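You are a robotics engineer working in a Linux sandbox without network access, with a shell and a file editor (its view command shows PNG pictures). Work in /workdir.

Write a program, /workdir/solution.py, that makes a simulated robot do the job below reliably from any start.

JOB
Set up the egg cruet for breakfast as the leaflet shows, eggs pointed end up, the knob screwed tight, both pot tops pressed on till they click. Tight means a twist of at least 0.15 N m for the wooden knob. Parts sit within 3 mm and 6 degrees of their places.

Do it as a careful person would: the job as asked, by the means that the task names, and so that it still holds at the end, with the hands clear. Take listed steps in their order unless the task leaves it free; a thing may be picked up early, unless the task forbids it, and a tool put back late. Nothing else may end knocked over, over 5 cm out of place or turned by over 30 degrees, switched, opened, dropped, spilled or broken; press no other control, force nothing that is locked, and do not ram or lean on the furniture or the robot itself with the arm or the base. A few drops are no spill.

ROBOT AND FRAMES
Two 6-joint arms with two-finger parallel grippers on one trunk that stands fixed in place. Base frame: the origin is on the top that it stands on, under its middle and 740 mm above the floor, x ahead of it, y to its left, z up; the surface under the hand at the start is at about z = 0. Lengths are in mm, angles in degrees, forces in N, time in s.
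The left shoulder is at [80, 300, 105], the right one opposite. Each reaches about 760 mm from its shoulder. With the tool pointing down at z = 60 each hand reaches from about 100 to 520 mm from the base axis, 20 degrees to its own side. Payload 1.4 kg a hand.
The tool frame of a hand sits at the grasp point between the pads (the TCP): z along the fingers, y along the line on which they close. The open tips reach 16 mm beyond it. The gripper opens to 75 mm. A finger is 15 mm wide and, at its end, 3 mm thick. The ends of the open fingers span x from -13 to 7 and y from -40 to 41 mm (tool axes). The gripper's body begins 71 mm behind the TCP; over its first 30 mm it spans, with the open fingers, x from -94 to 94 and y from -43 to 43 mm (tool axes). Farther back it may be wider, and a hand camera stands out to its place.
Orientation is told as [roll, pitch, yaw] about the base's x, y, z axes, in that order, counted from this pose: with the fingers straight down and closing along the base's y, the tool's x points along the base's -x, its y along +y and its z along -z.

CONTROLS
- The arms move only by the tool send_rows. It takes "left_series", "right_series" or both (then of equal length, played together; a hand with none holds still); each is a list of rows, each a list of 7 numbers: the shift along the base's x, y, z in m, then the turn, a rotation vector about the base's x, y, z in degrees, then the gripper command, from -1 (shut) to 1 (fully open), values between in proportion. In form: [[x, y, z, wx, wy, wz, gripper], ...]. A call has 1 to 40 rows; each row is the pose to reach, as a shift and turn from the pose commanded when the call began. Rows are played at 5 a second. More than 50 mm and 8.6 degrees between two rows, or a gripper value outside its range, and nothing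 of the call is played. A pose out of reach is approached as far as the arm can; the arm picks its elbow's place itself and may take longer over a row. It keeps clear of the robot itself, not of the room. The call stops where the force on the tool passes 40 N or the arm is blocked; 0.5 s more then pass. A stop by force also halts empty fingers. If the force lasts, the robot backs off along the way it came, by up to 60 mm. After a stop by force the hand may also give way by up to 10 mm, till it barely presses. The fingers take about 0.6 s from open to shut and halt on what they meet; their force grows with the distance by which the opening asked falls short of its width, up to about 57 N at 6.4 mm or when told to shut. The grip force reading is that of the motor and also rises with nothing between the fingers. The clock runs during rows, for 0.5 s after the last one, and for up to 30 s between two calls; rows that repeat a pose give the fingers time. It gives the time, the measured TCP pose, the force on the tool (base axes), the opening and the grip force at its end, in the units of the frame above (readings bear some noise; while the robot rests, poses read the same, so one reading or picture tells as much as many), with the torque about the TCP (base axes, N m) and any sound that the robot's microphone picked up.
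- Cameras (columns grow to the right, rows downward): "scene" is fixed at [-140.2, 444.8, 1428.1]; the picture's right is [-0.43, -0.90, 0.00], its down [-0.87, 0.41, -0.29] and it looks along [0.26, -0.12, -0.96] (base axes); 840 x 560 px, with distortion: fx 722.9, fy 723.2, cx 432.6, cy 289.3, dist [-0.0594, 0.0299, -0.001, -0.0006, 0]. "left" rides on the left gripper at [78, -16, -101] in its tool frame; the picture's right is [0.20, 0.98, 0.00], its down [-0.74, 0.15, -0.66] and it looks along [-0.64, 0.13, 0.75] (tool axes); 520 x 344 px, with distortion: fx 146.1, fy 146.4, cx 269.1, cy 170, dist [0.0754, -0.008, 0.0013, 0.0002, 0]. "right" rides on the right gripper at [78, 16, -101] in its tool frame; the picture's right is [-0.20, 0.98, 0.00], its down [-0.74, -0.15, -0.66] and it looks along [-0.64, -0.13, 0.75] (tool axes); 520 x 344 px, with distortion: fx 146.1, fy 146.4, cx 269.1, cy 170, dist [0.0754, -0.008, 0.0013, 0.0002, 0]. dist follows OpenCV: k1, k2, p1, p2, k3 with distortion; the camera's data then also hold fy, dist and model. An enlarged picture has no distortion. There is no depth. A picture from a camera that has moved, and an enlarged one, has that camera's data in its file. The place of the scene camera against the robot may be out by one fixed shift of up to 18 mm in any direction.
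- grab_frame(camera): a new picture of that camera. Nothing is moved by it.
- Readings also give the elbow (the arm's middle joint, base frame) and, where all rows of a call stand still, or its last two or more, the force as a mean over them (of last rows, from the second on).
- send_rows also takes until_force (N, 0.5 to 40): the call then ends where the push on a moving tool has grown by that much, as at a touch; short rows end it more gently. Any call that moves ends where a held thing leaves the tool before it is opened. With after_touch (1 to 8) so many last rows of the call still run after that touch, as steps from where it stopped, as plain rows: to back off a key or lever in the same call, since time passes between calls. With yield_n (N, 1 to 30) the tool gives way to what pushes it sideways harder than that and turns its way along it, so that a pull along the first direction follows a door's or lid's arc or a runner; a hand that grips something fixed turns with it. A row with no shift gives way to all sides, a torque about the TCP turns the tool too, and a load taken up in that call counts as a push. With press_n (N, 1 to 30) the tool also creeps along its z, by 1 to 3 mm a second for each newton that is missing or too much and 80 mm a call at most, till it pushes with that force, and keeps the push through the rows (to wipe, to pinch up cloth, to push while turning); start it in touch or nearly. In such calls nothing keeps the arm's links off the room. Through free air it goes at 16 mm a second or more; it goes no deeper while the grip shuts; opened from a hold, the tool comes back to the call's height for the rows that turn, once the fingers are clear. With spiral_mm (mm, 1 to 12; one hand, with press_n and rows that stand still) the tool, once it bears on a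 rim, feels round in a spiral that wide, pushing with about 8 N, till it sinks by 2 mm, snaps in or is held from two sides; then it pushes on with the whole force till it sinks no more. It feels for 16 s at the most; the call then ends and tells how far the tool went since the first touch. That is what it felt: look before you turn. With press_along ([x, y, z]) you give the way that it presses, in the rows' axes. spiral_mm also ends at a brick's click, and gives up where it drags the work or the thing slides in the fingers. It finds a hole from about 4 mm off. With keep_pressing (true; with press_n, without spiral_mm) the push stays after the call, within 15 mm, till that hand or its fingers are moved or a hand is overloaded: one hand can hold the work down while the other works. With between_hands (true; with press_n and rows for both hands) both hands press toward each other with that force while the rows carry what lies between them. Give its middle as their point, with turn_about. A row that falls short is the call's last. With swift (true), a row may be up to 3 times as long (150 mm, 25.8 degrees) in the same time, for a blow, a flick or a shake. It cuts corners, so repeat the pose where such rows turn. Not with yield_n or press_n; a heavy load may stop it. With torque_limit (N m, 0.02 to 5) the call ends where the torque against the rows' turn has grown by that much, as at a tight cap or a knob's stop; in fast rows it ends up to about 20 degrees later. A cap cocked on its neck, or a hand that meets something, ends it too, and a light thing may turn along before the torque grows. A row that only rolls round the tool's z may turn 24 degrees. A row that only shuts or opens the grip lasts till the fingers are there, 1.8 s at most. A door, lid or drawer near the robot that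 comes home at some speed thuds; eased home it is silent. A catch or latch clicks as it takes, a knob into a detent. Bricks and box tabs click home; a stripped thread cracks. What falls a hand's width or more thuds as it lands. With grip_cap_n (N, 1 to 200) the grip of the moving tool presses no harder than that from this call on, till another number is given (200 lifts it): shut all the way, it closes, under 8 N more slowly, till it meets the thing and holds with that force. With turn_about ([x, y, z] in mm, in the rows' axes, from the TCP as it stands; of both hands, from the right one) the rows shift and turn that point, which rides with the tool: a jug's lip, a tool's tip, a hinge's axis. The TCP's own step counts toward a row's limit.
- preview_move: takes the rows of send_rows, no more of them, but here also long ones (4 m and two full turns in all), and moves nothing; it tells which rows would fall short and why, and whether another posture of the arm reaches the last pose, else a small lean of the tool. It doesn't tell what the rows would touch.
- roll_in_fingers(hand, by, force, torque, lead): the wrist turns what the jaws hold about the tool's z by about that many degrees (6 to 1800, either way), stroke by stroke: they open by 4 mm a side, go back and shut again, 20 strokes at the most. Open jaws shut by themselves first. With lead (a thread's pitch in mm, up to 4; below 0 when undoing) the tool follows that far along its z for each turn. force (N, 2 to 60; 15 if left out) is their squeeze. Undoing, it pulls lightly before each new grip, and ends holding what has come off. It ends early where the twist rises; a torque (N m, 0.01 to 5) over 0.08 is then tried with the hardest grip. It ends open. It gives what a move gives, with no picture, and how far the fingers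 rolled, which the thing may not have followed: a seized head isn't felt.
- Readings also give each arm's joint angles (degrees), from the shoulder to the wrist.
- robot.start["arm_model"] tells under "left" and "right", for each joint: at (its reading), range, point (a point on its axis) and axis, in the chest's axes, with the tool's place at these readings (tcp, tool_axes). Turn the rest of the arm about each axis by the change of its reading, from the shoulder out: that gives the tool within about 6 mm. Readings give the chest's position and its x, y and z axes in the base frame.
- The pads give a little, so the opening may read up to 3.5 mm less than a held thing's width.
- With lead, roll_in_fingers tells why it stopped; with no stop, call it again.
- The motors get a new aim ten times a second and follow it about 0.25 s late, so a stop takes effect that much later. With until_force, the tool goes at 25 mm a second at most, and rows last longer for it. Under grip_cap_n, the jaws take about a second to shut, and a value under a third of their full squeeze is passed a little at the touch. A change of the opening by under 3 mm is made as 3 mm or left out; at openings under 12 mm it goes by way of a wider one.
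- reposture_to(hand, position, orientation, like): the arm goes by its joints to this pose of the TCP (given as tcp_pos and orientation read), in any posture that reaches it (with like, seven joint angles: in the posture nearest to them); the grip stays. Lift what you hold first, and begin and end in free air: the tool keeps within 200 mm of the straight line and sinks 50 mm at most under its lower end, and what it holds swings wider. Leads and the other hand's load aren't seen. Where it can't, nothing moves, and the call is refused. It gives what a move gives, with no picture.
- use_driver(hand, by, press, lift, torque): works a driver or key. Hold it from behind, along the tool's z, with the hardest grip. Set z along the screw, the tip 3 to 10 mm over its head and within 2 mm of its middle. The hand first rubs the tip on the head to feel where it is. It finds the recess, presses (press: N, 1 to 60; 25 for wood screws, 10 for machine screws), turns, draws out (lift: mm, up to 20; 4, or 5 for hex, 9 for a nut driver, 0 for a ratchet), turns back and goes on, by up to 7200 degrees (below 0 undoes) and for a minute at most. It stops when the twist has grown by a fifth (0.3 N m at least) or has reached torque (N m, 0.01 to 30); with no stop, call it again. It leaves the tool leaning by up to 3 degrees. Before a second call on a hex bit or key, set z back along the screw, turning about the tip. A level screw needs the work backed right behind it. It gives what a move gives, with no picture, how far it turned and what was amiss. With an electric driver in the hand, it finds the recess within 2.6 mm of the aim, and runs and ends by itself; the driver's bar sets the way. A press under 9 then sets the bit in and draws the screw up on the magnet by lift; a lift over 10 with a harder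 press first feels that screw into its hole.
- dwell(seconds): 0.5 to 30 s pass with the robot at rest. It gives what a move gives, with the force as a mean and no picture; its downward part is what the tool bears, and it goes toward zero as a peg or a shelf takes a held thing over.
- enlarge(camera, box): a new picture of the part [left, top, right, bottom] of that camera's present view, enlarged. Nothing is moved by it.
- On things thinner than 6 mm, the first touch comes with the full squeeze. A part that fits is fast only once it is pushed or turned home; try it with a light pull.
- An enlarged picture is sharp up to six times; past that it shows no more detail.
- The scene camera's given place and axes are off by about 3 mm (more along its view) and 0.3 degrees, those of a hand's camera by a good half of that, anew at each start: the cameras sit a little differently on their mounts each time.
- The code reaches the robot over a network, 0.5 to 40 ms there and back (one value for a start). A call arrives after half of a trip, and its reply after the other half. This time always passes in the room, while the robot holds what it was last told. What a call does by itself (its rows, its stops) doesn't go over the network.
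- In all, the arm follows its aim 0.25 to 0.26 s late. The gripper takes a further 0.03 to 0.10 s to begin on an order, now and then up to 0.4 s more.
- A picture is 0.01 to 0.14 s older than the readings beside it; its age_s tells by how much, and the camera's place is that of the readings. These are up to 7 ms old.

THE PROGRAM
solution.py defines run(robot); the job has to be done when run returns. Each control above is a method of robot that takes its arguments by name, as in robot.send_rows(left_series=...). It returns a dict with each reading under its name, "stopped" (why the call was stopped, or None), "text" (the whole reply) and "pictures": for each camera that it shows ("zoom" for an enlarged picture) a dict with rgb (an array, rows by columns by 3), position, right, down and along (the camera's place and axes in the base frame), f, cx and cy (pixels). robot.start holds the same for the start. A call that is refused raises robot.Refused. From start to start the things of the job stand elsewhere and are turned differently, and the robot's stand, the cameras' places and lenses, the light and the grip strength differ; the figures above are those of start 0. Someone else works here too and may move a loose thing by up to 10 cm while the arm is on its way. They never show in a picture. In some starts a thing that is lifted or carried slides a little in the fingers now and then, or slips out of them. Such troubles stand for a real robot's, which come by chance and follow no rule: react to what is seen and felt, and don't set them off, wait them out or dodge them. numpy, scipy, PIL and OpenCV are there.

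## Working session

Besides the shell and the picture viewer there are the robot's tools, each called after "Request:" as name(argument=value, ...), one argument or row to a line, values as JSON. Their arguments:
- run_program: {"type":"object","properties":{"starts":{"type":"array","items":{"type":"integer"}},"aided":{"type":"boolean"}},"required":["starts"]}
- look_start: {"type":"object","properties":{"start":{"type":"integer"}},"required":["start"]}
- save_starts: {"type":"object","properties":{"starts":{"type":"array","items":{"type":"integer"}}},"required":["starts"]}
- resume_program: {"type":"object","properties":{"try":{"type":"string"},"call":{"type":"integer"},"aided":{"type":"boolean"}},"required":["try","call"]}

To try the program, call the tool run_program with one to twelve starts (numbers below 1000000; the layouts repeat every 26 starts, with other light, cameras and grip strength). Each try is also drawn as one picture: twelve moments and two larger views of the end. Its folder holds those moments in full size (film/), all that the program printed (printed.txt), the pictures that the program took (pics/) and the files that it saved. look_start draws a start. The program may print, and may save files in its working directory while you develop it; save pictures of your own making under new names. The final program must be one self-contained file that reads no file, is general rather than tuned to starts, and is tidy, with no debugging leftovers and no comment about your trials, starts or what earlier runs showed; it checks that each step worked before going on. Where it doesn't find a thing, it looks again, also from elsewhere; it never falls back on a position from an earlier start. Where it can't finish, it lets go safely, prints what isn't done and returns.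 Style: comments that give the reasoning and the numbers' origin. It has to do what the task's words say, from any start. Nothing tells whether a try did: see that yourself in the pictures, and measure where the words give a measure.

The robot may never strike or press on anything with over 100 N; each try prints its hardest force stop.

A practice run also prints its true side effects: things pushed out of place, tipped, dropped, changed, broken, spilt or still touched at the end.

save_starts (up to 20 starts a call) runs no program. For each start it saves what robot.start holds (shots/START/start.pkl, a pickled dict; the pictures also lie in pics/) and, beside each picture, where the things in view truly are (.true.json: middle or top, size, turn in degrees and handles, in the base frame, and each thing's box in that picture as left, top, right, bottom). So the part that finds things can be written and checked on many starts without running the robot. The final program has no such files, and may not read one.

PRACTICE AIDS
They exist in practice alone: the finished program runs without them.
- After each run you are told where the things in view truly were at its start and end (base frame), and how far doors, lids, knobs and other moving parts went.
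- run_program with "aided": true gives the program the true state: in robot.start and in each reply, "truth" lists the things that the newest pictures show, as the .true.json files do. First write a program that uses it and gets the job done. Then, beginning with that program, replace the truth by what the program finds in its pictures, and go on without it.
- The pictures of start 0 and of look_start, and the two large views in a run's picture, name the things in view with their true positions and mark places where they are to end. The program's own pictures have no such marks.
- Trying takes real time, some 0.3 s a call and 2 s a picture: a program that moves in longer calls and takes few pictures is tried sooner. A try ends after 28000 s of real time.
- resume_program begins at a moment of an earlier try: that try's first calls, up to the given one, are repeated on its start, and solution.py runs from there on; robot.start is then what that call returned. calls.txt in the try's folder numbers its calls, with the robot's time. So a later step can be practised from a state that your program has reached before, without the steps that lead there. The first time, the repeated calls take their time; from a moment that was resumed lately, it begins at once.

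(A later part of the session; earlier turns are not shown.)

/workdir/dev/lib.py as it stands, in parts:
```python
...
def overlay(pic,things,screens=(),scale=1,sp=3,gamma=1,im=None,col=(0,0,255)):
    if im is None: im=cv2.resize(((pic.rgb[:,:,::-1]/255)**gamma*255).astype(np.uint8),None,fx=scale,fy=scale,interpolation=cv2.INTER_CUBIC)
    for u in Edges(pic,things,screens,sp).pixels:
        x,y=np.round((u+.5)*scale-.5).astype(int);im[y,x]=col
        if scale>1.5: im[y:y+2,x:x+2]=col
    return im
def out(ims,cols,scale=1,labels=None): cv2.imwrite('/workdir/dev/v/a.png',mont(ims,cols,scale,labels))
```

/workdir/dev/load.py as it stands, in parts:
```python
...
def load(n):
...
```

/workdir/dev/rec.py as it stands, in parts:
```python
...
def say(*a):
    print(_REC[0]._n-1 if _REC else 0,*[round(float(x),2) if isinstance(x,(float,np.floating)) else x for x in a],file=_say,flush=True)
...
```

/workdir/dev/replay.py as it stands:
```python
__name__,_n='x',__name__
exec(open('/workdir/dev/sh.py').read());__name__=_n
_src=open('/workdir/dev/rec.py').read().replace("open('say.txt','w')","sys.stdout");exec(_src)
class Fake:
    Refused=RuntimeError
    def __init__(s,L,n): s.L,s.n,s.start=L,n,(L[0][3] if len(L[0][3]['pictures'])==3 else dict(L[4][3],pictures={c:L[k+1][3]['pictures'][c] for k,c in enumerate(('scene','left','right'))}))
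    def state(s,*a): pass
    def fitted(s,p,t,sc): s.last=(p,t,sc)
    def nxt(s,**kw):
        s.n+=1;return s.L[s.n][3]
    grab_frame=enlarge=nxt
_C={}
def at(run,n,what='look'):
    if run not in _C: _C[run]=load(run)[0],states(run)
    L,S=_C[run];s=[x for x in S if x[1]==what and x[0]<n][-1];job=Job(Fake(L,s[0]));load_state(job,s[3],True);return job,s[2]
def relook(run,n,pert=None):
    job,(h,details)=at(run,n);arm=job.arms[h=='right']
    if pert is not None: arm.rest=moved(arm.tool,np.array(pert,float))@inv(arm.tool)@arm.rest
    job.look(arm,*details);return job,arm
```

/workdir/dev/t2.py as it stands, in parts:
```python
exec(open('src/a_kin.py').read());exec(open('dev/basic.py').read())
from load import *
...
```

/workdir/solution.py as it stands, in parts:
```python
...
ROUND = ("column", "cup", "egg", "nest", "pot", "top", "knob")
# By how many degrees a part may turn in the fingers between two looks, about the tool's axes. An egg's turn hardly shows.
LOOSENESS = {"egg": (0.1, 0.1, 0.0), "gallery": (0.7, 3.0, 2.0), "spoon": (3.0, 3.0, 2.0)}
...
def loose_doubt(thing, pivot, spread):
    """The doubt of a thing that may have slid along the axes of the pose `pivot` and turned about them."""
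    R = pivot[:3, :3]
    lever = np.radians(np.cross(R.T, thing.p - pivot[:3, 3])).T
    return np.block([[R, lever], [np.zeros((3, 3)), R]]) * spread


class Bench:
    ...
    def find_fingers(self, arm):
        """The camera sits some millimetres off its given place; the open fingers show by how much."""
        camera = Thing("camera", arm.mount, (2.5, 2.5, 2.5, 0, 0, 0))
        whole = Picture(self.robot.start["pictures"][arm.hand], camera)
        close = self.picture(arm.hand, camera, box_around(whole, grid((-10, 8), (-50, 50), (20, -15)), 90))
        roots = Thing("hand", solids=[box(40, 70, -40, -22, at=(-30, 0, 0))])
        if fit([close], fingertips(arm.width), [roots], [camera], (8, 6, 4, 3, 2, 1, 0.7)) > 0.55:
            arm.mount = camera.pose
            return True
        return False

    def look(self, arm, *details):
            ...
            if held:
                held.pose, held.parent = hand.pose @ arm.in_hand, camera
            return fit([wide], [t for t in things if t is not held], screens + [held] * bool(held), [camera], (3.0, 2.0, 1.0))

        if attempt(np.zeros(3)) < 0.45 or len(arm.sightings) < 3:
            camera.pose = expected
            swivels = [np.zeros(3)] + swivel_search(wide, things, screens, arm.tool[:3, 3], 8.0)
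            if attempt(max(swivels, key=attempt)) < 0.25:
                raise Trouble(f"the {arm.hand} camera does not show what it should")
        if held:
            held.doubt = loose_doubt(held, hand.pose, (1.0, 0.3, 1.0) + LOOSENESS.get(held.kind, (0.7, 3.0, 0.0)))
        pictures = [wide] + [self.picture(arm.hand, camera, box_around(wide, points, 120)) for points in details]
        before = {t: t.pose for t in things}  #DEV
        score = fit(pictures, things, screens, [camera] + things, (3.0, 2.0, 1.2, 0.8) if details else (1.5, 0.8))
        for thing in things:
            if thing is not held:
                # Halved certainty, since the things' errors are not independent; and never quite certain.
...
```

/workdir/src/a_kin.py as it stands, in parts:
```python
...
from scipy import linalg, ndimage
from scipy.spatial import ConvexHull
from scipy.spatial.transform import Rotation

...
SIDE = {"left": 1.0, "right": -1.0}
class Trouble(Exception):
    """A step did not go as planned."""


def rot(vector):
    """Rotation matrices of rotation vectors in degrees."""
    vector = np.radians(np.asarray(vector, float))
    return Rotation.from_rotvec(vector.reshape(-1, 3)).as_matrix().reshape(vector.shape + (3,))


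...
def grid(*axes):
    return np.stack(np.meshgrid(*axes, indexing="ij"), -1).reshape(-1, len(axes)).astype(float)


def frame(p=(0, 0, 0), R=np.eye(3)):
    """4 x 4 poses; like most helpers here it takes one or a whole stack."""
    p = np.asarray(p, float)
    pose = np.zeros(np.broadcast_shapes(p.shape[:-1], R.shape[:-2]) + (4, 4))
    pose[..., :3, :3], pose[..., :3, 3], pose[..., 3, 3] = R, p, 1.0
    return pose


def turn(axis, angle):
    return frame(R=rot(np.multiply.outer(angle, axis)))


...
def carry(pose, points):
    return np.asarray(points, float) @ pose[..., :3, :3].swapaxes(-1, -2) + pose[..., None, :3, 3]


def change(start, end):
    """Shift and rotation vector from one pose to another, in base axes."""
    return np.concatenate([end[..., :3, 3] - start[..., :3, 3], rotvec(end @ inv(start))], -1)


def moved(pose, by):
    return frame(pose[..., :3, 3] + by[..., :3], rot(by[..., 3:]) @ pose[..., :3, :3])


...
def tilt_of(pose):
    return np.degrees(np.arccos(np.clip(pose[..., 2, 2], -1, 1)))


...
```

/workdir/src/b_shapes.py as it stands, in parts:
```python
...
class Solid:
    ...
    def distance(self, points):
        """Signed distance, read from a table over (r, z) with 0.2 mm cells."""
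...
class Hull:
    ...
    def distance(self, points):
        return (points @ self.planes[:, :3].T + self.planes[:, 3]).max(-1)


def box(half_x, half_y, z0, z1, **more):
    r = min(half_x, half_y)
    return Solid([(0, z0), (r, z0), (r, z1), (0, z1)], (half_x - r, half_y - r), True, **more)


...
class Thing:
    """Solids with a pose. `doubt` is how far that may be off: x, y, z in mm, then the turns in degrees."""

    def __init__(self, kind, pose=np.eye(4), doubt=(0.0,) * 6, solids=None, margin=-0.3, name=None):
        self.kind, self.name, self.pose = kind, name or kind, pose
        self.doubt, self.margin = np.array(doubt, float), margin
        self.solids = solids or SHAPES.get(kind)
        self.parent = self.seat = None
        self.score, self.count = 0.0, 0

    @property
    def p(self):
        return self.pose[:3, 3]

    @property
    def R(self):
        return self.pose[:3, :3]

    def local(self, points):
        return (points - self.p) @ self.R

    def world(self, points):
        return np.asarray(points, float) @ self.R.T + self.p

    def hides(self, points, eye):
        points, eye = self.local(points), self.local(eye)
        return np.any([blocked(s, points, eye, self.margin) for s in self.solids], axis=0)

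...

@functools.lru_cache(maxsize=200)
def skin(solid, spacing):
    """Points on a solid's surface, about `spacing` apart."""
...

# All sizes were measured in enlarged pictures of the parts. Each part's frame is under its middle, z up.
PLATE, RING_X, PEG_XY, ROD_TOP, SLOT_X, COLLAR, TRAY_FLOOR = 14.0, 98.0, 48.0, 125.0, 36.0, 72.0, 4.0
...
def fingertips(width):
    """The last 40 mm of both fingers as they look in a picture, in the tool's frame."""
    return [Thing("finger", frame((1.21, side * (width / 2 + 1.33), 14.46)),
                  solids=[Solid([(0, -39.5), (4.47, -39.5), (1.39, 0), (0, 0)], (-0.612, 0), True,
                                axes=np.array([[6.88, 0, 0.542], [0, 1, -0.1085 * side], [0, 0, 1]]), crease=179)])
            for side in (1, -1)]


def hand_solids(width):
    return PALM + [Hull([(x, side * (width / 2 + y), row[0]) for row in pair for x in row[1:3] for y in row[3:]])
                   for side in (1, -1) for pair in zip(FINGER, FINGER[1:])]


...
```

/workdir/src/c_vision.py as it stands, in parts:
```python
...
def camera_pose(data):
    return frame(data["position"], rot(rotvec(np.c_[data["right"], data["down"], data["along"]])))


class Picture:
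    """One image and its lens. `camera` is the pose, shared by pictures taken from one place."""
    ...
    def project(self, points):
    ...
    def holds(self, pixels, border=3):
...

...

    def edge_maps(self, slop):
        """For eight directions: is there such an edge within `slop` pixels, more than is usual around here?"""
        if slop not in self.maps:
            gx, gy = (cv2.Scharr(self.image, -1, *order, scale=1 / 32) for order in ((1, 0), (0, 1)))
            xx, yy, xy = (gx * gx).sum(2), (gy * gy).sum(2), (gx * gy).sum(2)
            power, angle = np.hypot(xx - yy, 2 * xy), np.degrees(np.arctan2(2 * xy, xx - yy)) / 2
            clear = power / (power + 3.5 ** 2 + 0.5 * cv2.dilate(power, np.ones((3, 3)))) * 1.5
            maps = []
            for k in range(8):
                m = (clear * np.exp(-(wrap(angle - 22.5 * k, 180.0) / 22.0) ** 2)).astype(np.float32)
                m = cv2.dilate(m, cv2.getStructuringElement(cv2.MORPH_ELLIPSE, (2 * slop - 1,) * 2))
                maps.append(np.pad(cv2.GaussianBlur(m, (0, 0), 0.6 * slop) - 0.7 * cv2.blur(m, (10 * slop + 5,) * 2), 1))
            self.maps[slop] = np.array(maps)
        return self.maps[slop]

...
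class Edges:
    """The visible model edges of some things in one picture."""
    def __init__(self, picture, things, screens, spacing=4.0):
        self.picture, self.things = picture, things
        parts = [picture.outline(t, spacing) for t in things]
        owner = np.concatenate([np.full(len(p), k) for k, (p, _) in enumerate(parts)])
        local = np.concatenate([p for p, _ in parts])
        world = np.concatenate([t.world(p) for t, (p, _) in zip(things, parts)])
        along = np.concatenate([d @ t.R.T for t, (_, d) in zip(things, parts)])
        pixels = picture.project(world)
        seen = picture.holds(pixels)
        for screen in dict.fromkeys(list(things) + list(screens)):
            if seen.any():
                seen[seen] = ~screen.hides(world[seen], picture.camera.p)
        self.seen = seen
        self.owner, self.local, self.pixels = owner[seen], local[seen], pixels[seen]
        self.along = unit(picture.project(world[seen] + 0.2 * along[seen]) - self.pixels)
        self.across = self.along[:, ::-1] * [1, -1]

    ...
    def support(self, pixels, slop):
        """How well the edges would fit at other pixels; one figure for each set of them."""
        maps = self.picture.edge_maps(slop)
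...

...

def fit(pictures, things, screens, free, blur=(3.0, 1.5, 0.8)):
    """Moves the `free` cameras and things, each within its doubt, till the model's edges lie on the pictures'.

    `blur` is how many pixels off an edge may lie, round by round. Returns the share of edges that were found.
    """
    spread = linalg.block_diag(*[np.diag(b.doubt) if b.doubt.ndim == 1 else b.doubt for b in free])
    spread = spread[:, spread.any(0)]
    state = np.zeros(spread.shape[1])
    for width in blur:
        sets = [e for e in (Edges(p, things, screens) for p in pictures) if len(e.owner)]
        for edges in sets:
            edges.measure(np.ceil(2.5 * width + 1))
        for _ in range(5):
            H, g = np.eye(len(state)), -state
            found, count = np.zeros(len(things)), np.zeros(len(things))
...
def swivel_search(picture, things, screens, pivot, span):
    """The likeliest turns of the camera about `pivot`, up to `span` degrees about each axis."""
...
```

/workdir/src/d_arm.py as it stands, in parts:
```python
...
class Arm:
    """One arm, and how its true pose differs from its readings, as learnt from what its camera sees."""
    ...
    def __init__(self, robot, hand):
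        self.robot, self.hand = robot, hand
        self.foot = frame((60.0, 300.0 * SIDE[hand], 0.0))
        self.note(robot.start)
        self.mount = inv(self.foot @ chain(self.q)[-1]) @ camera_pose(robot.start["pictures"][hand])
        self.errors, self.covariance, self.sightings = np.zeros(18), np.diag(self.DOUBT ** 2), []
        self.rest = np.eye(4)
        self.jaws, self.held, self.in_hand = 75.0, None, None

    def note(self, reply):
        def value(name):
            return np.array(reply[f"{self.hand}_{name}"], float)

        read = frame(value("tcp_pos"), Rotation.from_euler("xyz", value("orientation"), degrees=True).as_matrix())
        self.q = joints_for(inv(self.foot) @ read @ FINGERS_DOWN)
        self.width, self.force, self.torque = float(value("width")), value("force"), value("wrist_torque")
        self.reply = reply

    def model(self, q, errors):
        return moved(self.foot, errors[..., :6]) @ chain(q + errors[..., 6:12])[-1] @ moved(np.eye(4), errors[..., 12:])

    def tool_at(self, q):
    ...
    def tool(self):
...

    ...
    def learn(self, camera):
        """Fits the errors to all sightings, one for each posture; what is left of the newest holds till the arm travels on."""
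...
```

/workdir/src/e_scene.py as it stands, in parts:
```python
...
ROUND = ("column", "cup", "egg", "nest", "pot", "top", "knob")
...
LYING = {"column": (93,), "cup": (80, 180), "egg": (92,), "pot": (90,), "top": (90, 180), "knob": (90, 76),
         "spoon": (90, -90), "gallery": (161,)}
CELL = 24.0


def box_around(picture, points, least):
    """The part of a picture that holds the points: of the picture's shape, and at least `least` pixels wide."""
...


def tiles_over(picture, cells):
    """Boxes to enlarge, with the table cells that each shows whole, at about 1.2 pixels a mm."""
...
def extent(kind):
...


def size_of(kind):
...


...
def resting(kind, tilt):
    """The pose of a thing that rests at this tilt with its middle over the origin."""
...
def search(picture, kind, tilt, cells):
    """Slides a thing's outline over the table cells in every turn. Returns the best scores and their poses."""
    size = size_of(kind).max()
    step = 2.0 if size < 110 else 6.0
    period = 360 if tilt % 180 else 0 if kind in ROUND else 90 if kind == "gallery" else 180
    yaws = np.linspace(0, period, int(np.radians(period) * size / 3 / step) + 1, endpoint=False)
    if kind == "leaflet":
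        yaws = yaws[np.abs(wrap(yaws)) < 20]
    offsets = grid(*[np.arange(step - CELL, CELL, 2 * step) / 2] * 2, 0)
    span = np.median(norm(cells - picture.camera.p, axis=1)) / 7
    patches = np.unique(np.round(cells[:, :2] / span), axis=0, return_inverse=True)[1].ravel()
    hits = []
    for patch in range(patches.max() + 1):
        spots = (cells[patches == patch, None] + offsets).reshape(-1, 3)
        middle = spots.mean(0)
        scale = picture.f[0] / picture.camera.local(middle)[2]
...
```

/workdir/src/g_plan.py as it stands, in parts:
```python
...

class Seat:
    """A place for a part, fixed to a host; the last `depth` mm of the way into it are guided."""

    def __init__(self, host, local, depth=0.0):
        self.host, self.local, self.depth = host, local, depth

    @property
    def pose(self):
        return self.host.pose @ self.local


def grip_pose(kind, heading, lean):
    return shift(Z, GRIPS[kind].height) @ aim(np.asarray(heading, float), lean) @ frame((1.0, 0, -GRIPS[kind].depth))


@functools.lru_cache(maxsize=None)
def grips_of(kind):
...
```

```bash
cd /workdir; cp -r src dev/old/src_ctx3; python - <<'E'
s=open('src/a_kin.py').read()
s=s.replace("from scipy.spatial import ConvexHull\n","from scipy.sparse.csgraph import dijkstra\nfrom scipy.spatial import ConvexHull, cKDTree\n")
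s=s.replace('''    """A step did not go as planned."""
''','''    """A step did not go as planned."""


class Lost(Trouble):
    """The pictures do not show what was expected."""
''')
open('src/a_kin.py','w').write(s)

s=open('src/b_shapes.py').read()
s=s.replace('''        self.score, self.count = 0.0, 0
''','''        self.score, self.count, self.colour, self.known = 0.0, 0, np.zeros(3), True
''')
s=s.replace('''    def local(self, points):
        return (points - self.p) @ self.R
''','''    @property
    def root(self):
        """The lowest thing of the stack that this one sits in."""
        return self.seat.host.root if self.seat else self

    def local(self, points):
        return (points - self.p) @ self.R
''')
s=s.replace('''@functools.lru_cache(maxsize=200)
def skin(''','''class Seat:
    """A place for a part, fixed to a host; the last `depth` mm of the way into it are guided."""

    def __init__(self, host, local, depth=0.0):
        self.host, self.local, self.depth = host, local, depth

    def __eq__(self, other):
        return other is not None and self.host is other.host and np.allclose(self.local, other.local)

    @property
    def pose(self):
        return self.host.pose @ self.local


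@functools.lru_cache(maxsize=200)
def skin(''')
open('src/b_shapes.py','w').write(s)

s=open('src/c_vision.py').read()
s=s.replace('''    def edge_maps(self, slop):''','''    def shows(self, points, screens):
        seen = self.holds(self.project(points))
        for screen in screens:
            if seen.any():
                seen[seen] = ~screen.hides(points[seen], self.camera.p)
        return seen

    def colours(self, points):
        """Brightness against the picture's, redness and yellowness; as logarithms, so the exposure drops out."""
        pixels = np.clip(self.project(points) + 0.5, 0, self.size - 1).astype(int)
        r, g, b = np.moveaxis(np.log(self.rgb[pixels[..., 1], pixels[..., 0]] + 8.0), -1, 0)
        return np.stack([g - np.log(np.median(self.rgb[::8, ::8, 1]) + 8.0), r - g, g - b], -1)

    def edge_maps(self, slop):''')
s=s.replace('''        pixels = picture.project(world)
        seen = picture.holds(pixels)
        for screen in dict.fromkeys(list(things) + list(screens)):
            if seen.any():
                seen[seen] = ~screen.hides(world[seen], picture.camera.p)
        self.seen = seen
        self.owner, self.local, self.pixels = owner[seen], local[seen], pixels[seen]
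''','''        seen = picture.shows(world, dict.fromkeys([*things, *screens]))
        self.seen = seen  #DEV
        self.owner, self.local, self.pixels = owner[seen], local[seen], picture.project(world[seen])
''')
s=s.replace('''    spread = linalg.block_diag(*[np.diag(b.doubt) if b.doubt.ndim == 1 else b.doubt for b in free])
''','''    spread = linalg.block_diag(*[spread_of(body) for body in free])
''')
s=s.replace('''def fit(pictures''','''def spread_of(body):
    return np.diag(body.doubt) if body.doubt.ndim == 1 else body.doubt


def fit(pictures''')
s=s.rstrip('\n')+'''


SCATTER = np.random.default_rng(0).normal(size=(5000, 6)) * np.linspace(0.3, 1.6, 5000)[:, None]


def hunt(pictures, thing, screens):
    """For a thing that is farther off than `fit` can pull it: tries poses all over its doubt and keeps the best."""
    def attempt(pose):
        thing.pose = pose
        return fit(pictures, [thing], screens, [thing]) + 0.04 * (pose is start)

    start, edges = thing.pose, Edges(pictures[-1], [thing], screens, spacing=7.0)
    tries = [start]
    if len(edges.owner) > 5:
        poses = moved(start, SCATTER @ spread_of(thing).T)
        tries += list(poses[np.argsort(-edges.support(pictures[-1].project(carry(poses, edges.local)), 3))[:4]])
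    attempt(max(tries, key=attempt))
'''
open('src/c_vision.py','w').write(s)

s=open('src/e_scene.py').read()
s=s.replace('''CELL = 24.0
''','''# Wide bounds on `Picture.colours`, lower and upper. Whatever is not listed is white, grey, black or bare metal.
PALETTE = {"tray": ((-1.5, 0.08, -0.05), (0.4, 0.6, 0.4)), "block": ((-1.5, 0.08, 0.16), (0.5, 0.7, 1.0)),
           "egg": ((-0.9, 0.12, 0.12), (0.9, 0.8, 0.8)), "cup": ((-1.6, -3.0, -0.4), (0.5, -0.22, 0.2)),
           "top": ((-1.2, -0.1, -0.15), (1.5, 0.4, 2.0)), "knob": ((-3.0, -0.05, -0.2), (-0.35, 0.6, 0.4)),
           "leaflet": ((-0.3, -0.08, -0.12), (1.5, 0.15, 0.2))}
NEUTRAL = ((-3.0, -0.1, -0.2), (1.5, 0.22, 0.25))
CELL = 24.0
TABLE = grid(np.arange(-24, 560, CELL), np.arange(-720, 721, CELL), 0)


def suits(kind, colours):
    low, high = PALETTE.get(kind, NEUTRAL)
    return ((colours > low) & (colours < high)).all(-1)
''')
s=s.replace('''    size = size_of(kind).max()
    step =''','''    size = size_of(kind).max()
    around = cells[:, None] + grid(*[np.linspace(-1, 1, 5) * max(size / 4, 14)] * 2, 12)
    cells = cells[suits(kind, picture.colours(around)).sum(1) > 2]
    if not len(cells):
        return []
    step =''')
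open('src/e_scene.py','w').write(s)

s=open('src/d_arm.py').read()
s=s.replace('''        self.foot = frame((60.0, 300.0 * SIDE[hand], 0.0))
''','''        self.foot, self.heard = frame((60.0, 300.0 * SIDE[hand], 0.0)), ""
''')
s=s.replace("self.jaws, self.held, self.in_hand = 75.0, None, None","self.jaws, self.held, self.in_hand, self.row = 75.0, None, None, None")
s=s.replace('''        self.reply = reply
''','''        self.reply = reply
        self.heard += str(reply.get("heard") or "")
        if reply.get("stopped") or reply.get("heard"):  #DEV
            say("  !!", self.hand, reply.get("stopped"), reply.get("heard"), self.width, self.force)  #DEV
''')
open('src/d_arm.py','w').write(s)
E
cat > src/f_bench.py <<'E'
# ---------------------------------------------------------------- what lies on the table

# In the order of searching: what is large or has a colour of its own comes first and explains edges away for the rest.
WANTED = {"base": 1, "tray": 2, "leaflet": 1, "block": 1, "cup": 4, "egg": 4, "gallery": 1, "column": 1, "pot": 2,
          "top": 2, "knob": 1, "spoon": 4}
# By how many degrees a part may turn in the fingers between two looks, about the tool's axes. An egg's turn hardly shows.
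LOOSENESS = {"egg": (0.1, 0.1, 0.0), "gallery": (0.7, 3.0, 2.0), "spoon": (3.0, 3.0, 2.0)}

# A camera's whole picture and its enlarged tiles, each with the table cells to search, and what may hide them.
View = collections.namedtuple("View", "whole tiles screens")


def resting_doubt(thing, mm):
    """A thing that rests on something known can only be off along the table, and in its turn if that shows."""
    if thing.kind in ROUND and abs(thing.pose[2, 2]) > 0.9:
        return np.array([mm, mm, 0, 0, 0, 0])
    return mm * np.array([1, 1, 0, 0, 0, min(130 / np.abs(thing.R @ size_of(thing.kind))[:2].max(), 3.0)])


def loose_doubt(thing, pivot, spread):
    """The doubt of a thing that may have slid along the axes of the pose `pivot` and turned about them."""
    R = pivot[:3, :3]
    lever = np.radians(np.cross(R.T, thing.p - pivot[:3, 3])).T
    return np.block([[R, lever], [np.zeros((3, 3)), R]]) * spread


def middle_of(kind, pose):
    return carry(pose, extent(kind)).mean(0)


class Bench:
    """The arms and the things, kept up to date with the cameras."""

    def __init__(self, robot):
        self.robot = robot
        self.arms = [Arm(robot, hand) for hand in SIDE]
        self.stand, self.table = Thing("stand", margin=5.0), Thing("table")
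        self.eye = Thing("camera", camera_pose(robot.start["pictures"]["scene"]))
        self.parts = [Thing(kind) for kind, number in WANTED.items() for _ in range(number)]
        for part in self.parts:
            part.known = False
        self.vacated = []

    @property
    def things(self):
        return [t for t in self.parts if t.root.known]

    @property
    def missing(self):
        return [t for t in self.parts if not t.known and t.kind in WANTED]

    def all(self, kind):
        return [t for t in self.things if kind in (t.kind, t.name)]

    def one(self, kind):
        return next(t for t in self.parts if kind in (t.kind, t.name))

    def other(self, arm):
        return self.arms[arm is self.arms[0]]

    def holes(self):
        return [Seat(self.one("block"), frame((0, y, 76.0 - COLLAR)), COLLAR) for y in (-75, -25, 25, 75)]

    def floor(self, points):
        """The points set down on the table, a tray or the base's plate."""
        points = points * (1, 1, 0)
        for thing in self.all("tray") + self.all("base"):
            inside = (np.abs(thing.local(points)) < extent(thing.kind)[1])[..., :2].all(-1)
            points = points + inside[..., None] * Z * (PLATE if thing.kind == "base" else TRAY_FLOOR)
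        return points

    def lose(self, thing):
        say("LOST", thing.name, thing.p, thing.score, thing.count)  #DEV
        self.vacated.append((thing.kind, thing.pose))
        thing.known, thing.seat, thing.parent = False, None, None

    def picture(self, name, camera, box=None):
        if box is None:
            return Picture(self.robot.grab_frame(camera=name)["pictures"][name], camera)
        return Picture(self.robot.enlarge(camera=name, box=box)["pictures"]["zoom"], camera)

    def view(self, name, whole, cells, screens):
        tiles = [(self.picture(name, whole.camera, box), part) for box, part in tiles_over(whole, cells)]
        near = cKDTree(cells).query(TABLE)[0] < 120
        return View([(whole, TABLE[near & whole.holds(whole.project(TABLE))])], tiles, screens)

    def candidates(self, kind, tilts, views):
        """Things of this kind that the views seem to show, the most convincing first."""
        large, known = size_of(kind).max() > 110, self.things
        hits = [(score, pose, picture, view.screens + known) for view in views for tilt in tilts
                for picture, cells in (view.whole if large else view.tiles)
                for score, pose in search(picture, kind, tilt, self.floor(cells))]
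        tried, explained = [], {}
        for score, pose, picture, screens in sorted(hits, key=lambda hit: -hit[0]):
            if score < 0.15 or len(tried) > WANTED[kind] + 8:
                break
            thing = Thing(kind, pose)
            body = thing.skin(max(4.0, size_of(kind).max() // 20))
            body = thing.world(0.7 * body + 0.3 * body.mean(0))
            if any(norm(change(t.pose, pose) * (1, 1, 1, 0.2, 0.2, 0.2)) < size_of(kind).max() / 4 for t in tried):
                continue
            seen = picture.shows(body + 3 * Z, screens)
            if seen.mean() < 0.3 or any((t.distance(body + 3 * Z) < -0.5).mean() > 0.03 for t in known):
                continue
            thing.colour = np.median(picture.colours(body[seen]), axis=0)
            if not suits(kind, thing.colour):
                continue
            thing.doubt = resting_doubt(thing, 4.0) + (0, 0, 6.0 * large, 0, 0, 0)
            fit([picture], [thing], screens, [thing], (2.0, 1.2, 0.8))
            tried.append(thing)
            edges = Edges(picture, [thing], screens)
            if picture not in explained:
                explained[picture] = cKDTree(Edges(picture, known + [self.stand], [], 2.0).pixels)
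            new = (explained[picture].query(edges.pixels)[0] > 2.0).sum() / max(len(Edges(picture, [thing], []).owner), 20)
            thing.score = (thing.score + edges.support(edges.pixels, 2)) * min(1.0, new / 0.6, seen.mean() / 0.5) if new else 0.0
        return sorted(tried, key=lambda t: -t.score)

    def recognise(self, views):
        """Searches the views for the missing things."""
        for kind in WANTED:
            upright, lying = (30,) if kind == "leaflet" else (0,), LYING.get(kind, ())
            # Only the knob is often laid out on its side; what has gone astray may lie anyhow.
            astray = [pose for k, pose in self.vacated if k == kind]
            for tilts in [lying] if kind == "spoon" else [upright + lying] if astray or kind == "knob" else [upright]:
                wanted = [t for t in self.missing if t.kind == kind]
                if not wanted or (kind == "spoon" and not astray):
                    break
                found = self.candidates(kind, tilts, views)
                for thing in found:
                    thing.score -= 0.15 * sum(norm(change(pose, thing.pose) * (1, 1, 1, 0.3, 0.3, 0.3)) < 8 for pose in astray)
                say("cand", kind, *[f'{t.score:.2f}@{t.p[0]:.0f},{t.p[1]:.0f}/{tilt_of(t.pose):.0f}' for t in found[:len(wanted) + 2]])  #DEV
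                self.robot.cands(kind, found, len(wanted))  #DEV
                for thing in sorted(found, key=lambda t: -t.score):
                    apart = [norm(middle_of(kind, t.pose) - middle_of(kind, thing.pose)) for t in self.all(kind)]
                    if wanted and thing.score > 0.72 and min(apart, default=np.inf) > 0.8 * np.median(size_of(kind)):
                        self.adopt(min(wanted, key=lambda t: norm(t.colour - thing.colour)), thing)
                        wanted = [t for t in wanted if not t.known]
            if kind == "tray" and not self.arms[0].sightings:
                self.level_eye(views[0])
        for kind, names, telling in (("pot", ("pepper", "salt"), 0), ("top", ("silver", "gold"), 2)):
            if len(self.all(kind)) == 2:
                for thing, name in zip(sorted(self.all(kind), key=lambda t: t.colour[telling]), names):
                    thing.name = name

    def adopt(self, part, found):
        """Takes a find for a missing part. What sits in the part has moved with it."""
        tilt, pose = round(tilt_of(found.pose)), found.pose
        pose[2, 3] = self.floor(middle_of(part.kind, pose))[2] + resting(part.kind, tilt)[2, 3]
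        if part.kind in ("base", "block") and part.R[:, 0] @ pose[:3, 0] < 0:
            pose = pose @ turn(Z, 180.0)
        move = pose @ inv(part.pose)
        for rider in [t for t in self.parts if t.root is part]:
            rider.pose = move @ rider.pose
        part.known, part.colour, part.doubt = True, found.colour, resting_doubt(part, 2.5)
        if part.kind == "egg" and tilt == 0:
            nest = Thing("nest", pose, part.doubt)
            self.parts = [t for t in self.parts if t.kind != "nest" or norm(t.p - nest.p) > 30] + [nest]
            part.seat, part.doubt = Seat(nest, np.eye(4), 12.0), resting_doubt(part, 0.7)
        if part.kind == "block" and not self.vacated:
            for spoon, hole in zip([t for t in self.missing if t.kind == "spoon"], self.holes()):
                spoon.known, spoon.seat, spoon.pose, spoon.doubt = True, hole, hole.pose, resting_doubt(spoon, 1.0)

    def level_eye(self, view):
        """The scene camera's given height may be 18 mm off; how large the trays and the base look tells by how much."""
        self.eye.doubt = np.array([0, 0, 10.0, 0.2, 0.2, 0])
        for thing in self.things:
            thing.doubt = resting_doubt(thing, 10.0)
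        if self.things:
            fit([p for p, _ in view.whole + view.tiles], self.things, view.screens, [self.eye] + self.things, (5, 3, 2, 1.2, 0.8))
        for thing in self.things:
            thing.doubt = resting_doubt(thing, 1.5)
        say("eye", self.eye.p - self.robot.start["pictures"]["scene"]["position"], [round(t.score, 2) for t in self.things])  #DEV

    def find_fingers(self, arm):
        """The camera sits some millimetres off its given place; the open fingers show by how much."""
        camera = Thing("camera", arm.mount, (2.5, 2.5, 2.5, 0, 0, 0))
        whole = Picture(self.robot.start["pictures"][arm.hand], camera)
        close = self.picture(arm.hand, camera, box_around(whole, grid((-10, 8), (-50, 50), (20, -15)), 90))
        roots = Thing("hand", solids=[box(40, 70, -40, -22, at=(-30, 0, 0))])
        if fit([close], fingertips(arm.width), [roots], [camera], (8, 6, 4, 3, 2, 1, 0.7)) > 0.55:
            arm.mount = camera.pose
            return True
        return False

    def look(self, arm, *details):
        """Fits the camera's pose, the things in view and the held one to a new picture, and notes what has gone.

        Each of the details, a set of points, gets an enlarged picture too. Returns the pictures and what hides things.
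        """
        self.robot.state(self, "look", arm.hand, details)  #DEV
        camera, held, things = arm.camera(), arm.held, self.things
        wide = self.picture(arm.hand, camera)
        hand = Thing("hand", solids=hand_solids(arm.width), margin=0.5)
        screens = [hand, self.stand, self.other(arm).body(self.other(arm).q)]
        things = [t for t in things if t is not self.other(arm).held]
        fixed = [t for t in things if t is not held]
        for thing in things + [hand]:
            thing.parent = camera if thing in (held, hand) else thing.seat and thing.root
        expected = camera.pose

        def attempt(swivel, blur=(3.0, 2.0, 1.0)):
            camera.pose = frame(arm.tool[:3, 3], rot(swivel)) @ frame(-arm.tool[:3, 3]) @ expected
            hand.pose = camera.pose @ inv(arm.mount)
            if held:
                held.pose = hand.pose @ arm.in_hand
            return fit([wide], fixed, screens + [held] * bool(held), [camera], blur) if blur else 0.0

        attempt(np.zeros(3), ())
        bare = not fixed or len(Edges(wide, fixed, screens).owner) < 100
        if not bare and (attempt(np.zeros(3)) < 0.45 or len(arm.sightings) < 3):
            attempt(np.zeros(3), ())
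            swivels = [np.zeros(3)] + swivel_search(wide, fixed, screens, arm.tool[:3, 3], 8.0)
            if attempt(max(swivels, key=attempt)) < 0.25:
                raise Lost(f"the {arm.hand} camera does not show what it should")
        if held:
            held.doubt = loose_doubt(held, hand.pose, (1.0, 0.3, 1.0) + LOOSENESS.get(held.kind, (0.7, 3.0, 0.0)))
        pictures = [wide] + [self.picture(arm.hand, camera, box_around(wide, points, 120)) for points in details]
        score = 0  #DEV
        if things:
            fit(pictures, things, screens, [camera] + things, (3.0, 2.0, 1.2, 0.8) if details else (2.0, 1.2, 0.8))
            score = sum(t.score * t.count for t in things) / max(sum(t.count for t in things), 1)  #DEV
            arm.learn(camera)
        for thing in fixed:
            # Halved certainty, since the things' errors are not independent; and never quite certain.
            thing.doubt = np.minimum(thing.doubt, np.maximum(2 * np.sqrt(np.diag(thing.covariance)), resting_doubt(thing, 0.5)))
        say("look", arm.hand, "%.2f" % score, "BARE" * bare, "cam", change(expected @ inv(arm.mount), arm.tool), *[f'{t.name}{t.score:.2f}/{t.count:.0f}' for t in things if t.count > 12 and t.score < 0.35])  #DEV
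        if held:
            if held.score < 0.55:
                held.doubt = 4 * held.doubt
                hunt(pictures, held, screens + fixed)
            say("  held", "%.2f" % held.score, "slid", change(arm.in_hand, inv(arm.tool) @ held.pose), arm.width)  #DEV
            arm.in_hand = inv(arm.tool) @ held.pose
        self.robot.fitted(pictures, things, screens)  #DEV
        for thing in sorted(fixed, key=lambda t: t.seat is not None):
            if thing.root.known and thing.count > 12 and thing.score < 0.28 and norm(thing.p - camera.p) < 380:
                self.second_look(arm.hand, wide, thing, screens + self.things)
        return pictures, screens

    def second_look(self, name, wide, thing, screens):
        """A thing's edges were not where they should be: is it only a little off, too hidden to tell, or gone?"""
        points = thing.world(thing.skin(6.0))
        if thing.kind == "leaflet" or wide.shows(points, [s for s in screens if s.root is not thing]).mean() < 0.3:
            return
        if thing.seat and thing.root.kind == "base":
            return
        pictures = [wide, self.picture(name, wide.camera, box_around(wide, points, 130))]
        doubt, thing.doubt = thing.doubt, resting_doubt(thing, 4.0)
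        hunt(pictures, thing, screens)
        thing.doubt = doubt
        say("  second look", thing.name, thing.score, thing.count)  #DEV
        if thing.score < 0.3:
            self.lose(thing)
E
cat > dev/t19.py <<'E'
exec(open('/workdir/dev/replay.py').read())
R=[]
def cands(s,kind,found,n): R.extend((S,kind,i<n,t.score,t.colour,t.pose) for i,t in enumerate(found))
Fake.cands=cands
def views_of(s):
    L,P=load(f'11_{s}');b=Bench(Fake(L,0));eye=b.eye;V=[];cells=TABLE
    for p in P.values():
        if not p['tag'].startswith('tiles'): continue
        pic=Picture(p,eye)
        for a in b.arms: a.note(p['read'])
        scr=[b.stand]+[a.body(a.q) for a in b.arms]
        if 'dist' in p and np.any(p['dist']): V.append(View([(pic,cells[pic.holds(pic.project(cells))])],[],scr));whole=pic;continue
        px=pic.project(cells[:,None]+grid((-30,30),(-30,30),(0,35)))
        ok=(pic.holds(px)|~whole.holds(whole.project(cells[:,None]+grid((-30,30),(-30,30),(0,35))))).all(1)&pic.shows(cells+15*Z,scr)
        V[-1].tiles.append((pic,cells[ok]));cells=cells[~ok]
    return b,V
if __name__=='__main__':
  for S in sys.argv[1:]:
    b,V=views_of(S);t0=time.time();b.recognise(V);print('START',S,'%.0fs'%(time.time()-t0),[t.kind for t in b.missing])
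    cv2.imwrite(f'/tmp/s{S}.png',overlay(V[0].whole[0][0],b.things,V[0].screens,sp=2,col=(0,255,0)))
  pickle.dump(R,open(f'/tmp/R{sys.argv[1]}.pkl','wb'))
E
python - <<'E'
s=open('/workdir/src/g_plan.py').read()
a=s.index('class Seat');b=s.index('def grip_pose')
open('/workdir/src/g_plan.py','w').write(s[:a]+s[b:])
E
cat > dev/t20.py <<'E'
exec(open('/workdir/dev/lib.py').read())
R=sum([pickle.load(open(f,'rb')) for f in glob.glob('/tmp/R*.pkl')],[])
for kind in dict.fromkeys(r[1] for r in R):
    T=[r for r in R if r[1]==kind and r[2] and r[3]>.72];F=[r for r in R if r[1]==kind and not (r[2] and r[3]>.72)]
    def f(r): return '%s:%.2f'%(r[0],r[3])+str(r[4].round(1))+'(%d,%d/%d)'%(*r[5][:2,3],round(tilt_of(r[5])))
    key=lambda r:r[3]
    print(kind,len(T),'col',np.percentile([r[4] for r in T],[0,100],axis=0).T.round(2).tolist());print('  worst true',*[f(r) for r in sorted(T,key=key)[:3]]);print('  best false',*[f(r) for r in sorted(F,key=key)[::-1][:3]])
E
export OMP_NUM_THREADS=1; time (python dev/t19.py 0 6 8 17 1 10 >/tmp/o1 2>&1 & python dev/t19.py 4 5 7 14 16 20 >/tmp/o2 2>&1; wait); grep -hv "^0 cand [a-jl-z]" /tmp/o1 /tmp/o2; python dev/t20.py
```

```text
0 eye [-0.   -0.   -1.61] [np.float64(0.66), np.float64(0.9), np.float64(0.81)]
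0 cand knob 1.10@217,-96/90 0.75@87,392/0 0.63@464,411/76
START 0 48s ['column']
0 eye [-0.    0.   22.64] [np.float64(0.62), np.float64(0.75), np.float64(0.44)]
0 cand knob 0.54@255,-611/76 0.53@223,-610/90 0.49@285,-718/90
START 6 45s ['cup', 'cup', 'egg', 'knob']
0 eye [ 0.    0.   -1.92] [np.float64(0.62), np.float64(0.74), np.float64(0.77)]
0 cand knob 0.50@276,23/90 0.50@206,32/76 0.46@320,2/76
START 8 33s ['cup', 'cup', 'pot', 'pot', 'top', 'knob']
0 eye [ 0.   -0.   -3.06] [np.float64(0.6), np.float64(0.67), np.float64(0.54)]
0 cand knob 0.95@232,-122/0 0.71@248,-119/76 0.56@219,-102/76
START 17 31s ['cup', 'top', 'top']
0 eye [ 0.   -0.   -1.01] [np.float64(0.6), np.float64(0.81), np.float64(0.77)]
0 cand knob 1.15@100,-71/90 0.69@92,-99/90 0.67@95,-90/0
START 1 43s ['cup', 'column']
0 eye [-0.  -0.  -3.2] [np.float64(0.61), np.float64(0.82), np.float64(0.85)]
0 cand knob 0.91@233,-203/90 0.53@35,-251/90 0.52@48,-212/0
START 10 39s []
0 eye [ 0.   -0.    2.63] [np.float64(0.72), np.float64(0.91), np.float64(0.71)]
0 cand knob 0.61@464,-2/76 0.60@435,9/0 0.60@446,2/76
START 4 51s ['column', 'knob']
0 eye [-0.   -0.    6.58] [np.float64(0.58), np.float64(0.77), np.float64(0.66)]
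0 cand knob 1.12@235,-161/0 1.00@229,-150/90 0.69@20,225/76
START 5 45s []
0 eye [ 0.    0.   -3.24] [np.float64(0.69), np.float64(0.86), np.float64(0.75)]
0 cand knob 0.94@246,-185/76 0.68@328,-83/76 0.55@449,-45/90
START 7 41s ['cup']
0 eye [ 0.    0.   -0.29] [np.float64(0.64), np.float64(0.87), np.float64(0.84)]
0 cand knob 1.13@236,-8/0 0.86@84,222/0 0.65@232,9/76
START 14 48s []
0 eye [ 0.    0.   -0.76] [np.float64(0.62), np.float64(0.85), np.float64(0.72)]
0 cand knob 1.12@239,-227/0 0.71@230,-212/90 0.54@264,-235/76
START 16 51s []
0 eye [ 0.  0. 14.] [np.float64(0.7), np.float64(0.8), np.float64(0.74)]
0 cand knob 1.00@191,-516/90 0.67@206,-497/0 0.58@442,28/90
START 20 43s ['column', 'top']
base 12 col [[-0.26, 0.31], [-0.01, 0.06], [-0.02, 0.08]]
  worst true 6:0.86[-0.3  0.1  0.1](248,80/0) 8:0.92[-0.1  0.   0. ](338,205/0) 17:0.93[-0.1  0.   0.1](321,113/0)
  best false 14:0.59[0.3 0.  0. ](217,-450/0) 0:0.57[0.2 0.  0. ](245,-705/0) 14:0.55[0.3 0.  0. ](467,-451/0)
tray 24 col [[-0.74, -0.2], [0.16, 0.28], [0.02, 0.24]]
  worst true 8:0.91[-0.5  0.2  0.2](330,-87/0) 6:0.91[-0.7  0.2  0.2](295,347/0) 17:0.98[-0.5  0.3  0.2](338,-184/0)
  best false 7:0.83[-0.5  0.2  0.2](247,411/0) 8:0.82[-0.5  0.2  0.2](259,489/0) 20:0.70[-0.1  0.2  0. ](254,-459/0)
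leaflet 12 col [[0.05, 0.29], [-0.02, 0.06], [-0.05, 0.05]]
  worst true 16:1.04[0.2 0.  0. ](529,-92/30) 6:1.08[0.  0.1 0. ](500,91/30) 4:1.17[0.2 0.  0. ](514,-167/30)
  best false 7:0.97[-0.2 -0.1 -0.1](470,532/30) 0:0.93[ 0.1  0.  -0. ](531,107/30) 0:0.91[ 0.1 -0.1 -0.1](413,-168/30)
block 12 col [[-0.77, -0.51], [0.23, 0.33], [0.32, 0.47]]
  worst true 17:0.79[-0.7  0.3  0.5](437,-178/0) 8:0.87[-0.6  0.3  0.4](431,-83/0) 6:0.96[-0.8  0.3  0.5](428,-224/0)
  best false 6:0.78[-0.2  0.2  0.3](-12,-713/0) 6:0.76[-0.2  0.2  0.3](50,-711/0) 6:0.72[-0.3  0.2  0.3](-37,-645/0)
cup 41 col [[-0.79, -0.24], [-0.92, -0.32], [-0.12, 0.01]]
  worst true 10:1.15[-0.7 -0.6 -0.1](73,532/0) 7:1.16[-0.7 -0.5 -0. ](227,320/0) 16:1.19[-0.7 -0.5 -0. ](242,391/0)
  best false
egg 47 col [[-0.34, -0.01], [0.29, 0.44], [0.28, 0.42]]
  worst true 6:1.16[-0.2  0.4  0.4](391,353/0) 6:1.20[-0.2  0.4  0.4](296,439/0) 17:1.20[-0.3  0.4  0.4](425,489/0)
  best false 0:0.63[-0.4  0.1  0.5](135,-77/0) 14:0.61[-0.5  0.2  0.7](205,-88/0) 10:0.61[-0.4  0.1  0.6](155,-175/0)
gallery 12 col [[-0.33, 0.58], [-0.01, 0.08], [-0.02, 0.11]]
  worst true 8:0.84[-0.2  0.   0. ](327,-14/0) 6:1.03[-0.3  0.1  0.1](323,-155/0) 14:1.03[0.5 0.  0. ](336,0/0)
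  best false 16:0.37[-0.6  0.2  0.1](328,-162/0) 14:0.36[ 0.  -0.1 -0.1](513,367/0) 10:0.35[-0.5  0.2  0. ](357,-54/0)
column 8 col [[-0.72, -0.32], [0.05, 0.22], [0.09, 0.22]]
  worst true 8:0.92[-0.5  0.   0.1](423,410/0) 17:0.95[-0.5  0.1  0.2](433,319/0) 6:1.00[-0.3  0.1  0.1](391,268/0)
  best false 7:0.54[0.2 0.  0. ](237,-269/0) 10:0.51[-0.1  0.   0. ](258,-273/0) 0:0.50[-0.7  0.2  0.1](257,-166/0)
pot 22 col [[-1.6, 0.35], [-0.03, 0.15], [-0.08, 0.06]]
  worst true 17:0.91[-0.8  0.   0. ](347,-270/0) 6:0.99[-1.4  0.1 -0. ](340,-313/0) 5:1.05[-1.6  0.1  0.1](349,-311/0)
  best false 16:0.65[-1.1  0.2  0.1](231,-218/0) 4:0.64[0.2 0.  0. ](156,-129/0) 14:0.64[-0.9  0.2  0.1](231,0/0)
top 20 col [[-1.0, 0.13], [-0.02, 0.36], [-0.03, 0.79]]
  worst true 6:0.72[0.1 0.4 0.4](329,401/0) 6:0.77[-0.1  0.1  0.1](234,-314/0) 8:0.81[-1.   0.3  0.1](233,-16/0)
  best false 16:0.73[0.1 0.  0.1](433,670/0) 0:0.72[-0.6  0.2  0.2](451,414/0) 20:0.72[-0.5  0.2  0.1](428,28/0)
knob 9 col [[-1.46, -0.87], [0.12, 0.25], [-0.04, 0.13]]
  worst true 10:0.91[-0.9  0.1 -0. ](233,-202/90) 7:0.94[-1.   0.2  0.1](246,-185/76) 17:0.95[-1.   0.2  0.1](232,-122/0)
  best false 5:1.00[-1.4  0.2  0.1](228,-150/90) 14:0.86[-0.6  0.  -0.1](84,222/0) 0:0.75[-0.7  0.  -0.1](87,391/0)
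real	4m41.691s
user	8m35.748s
sys	0m3.565s
```

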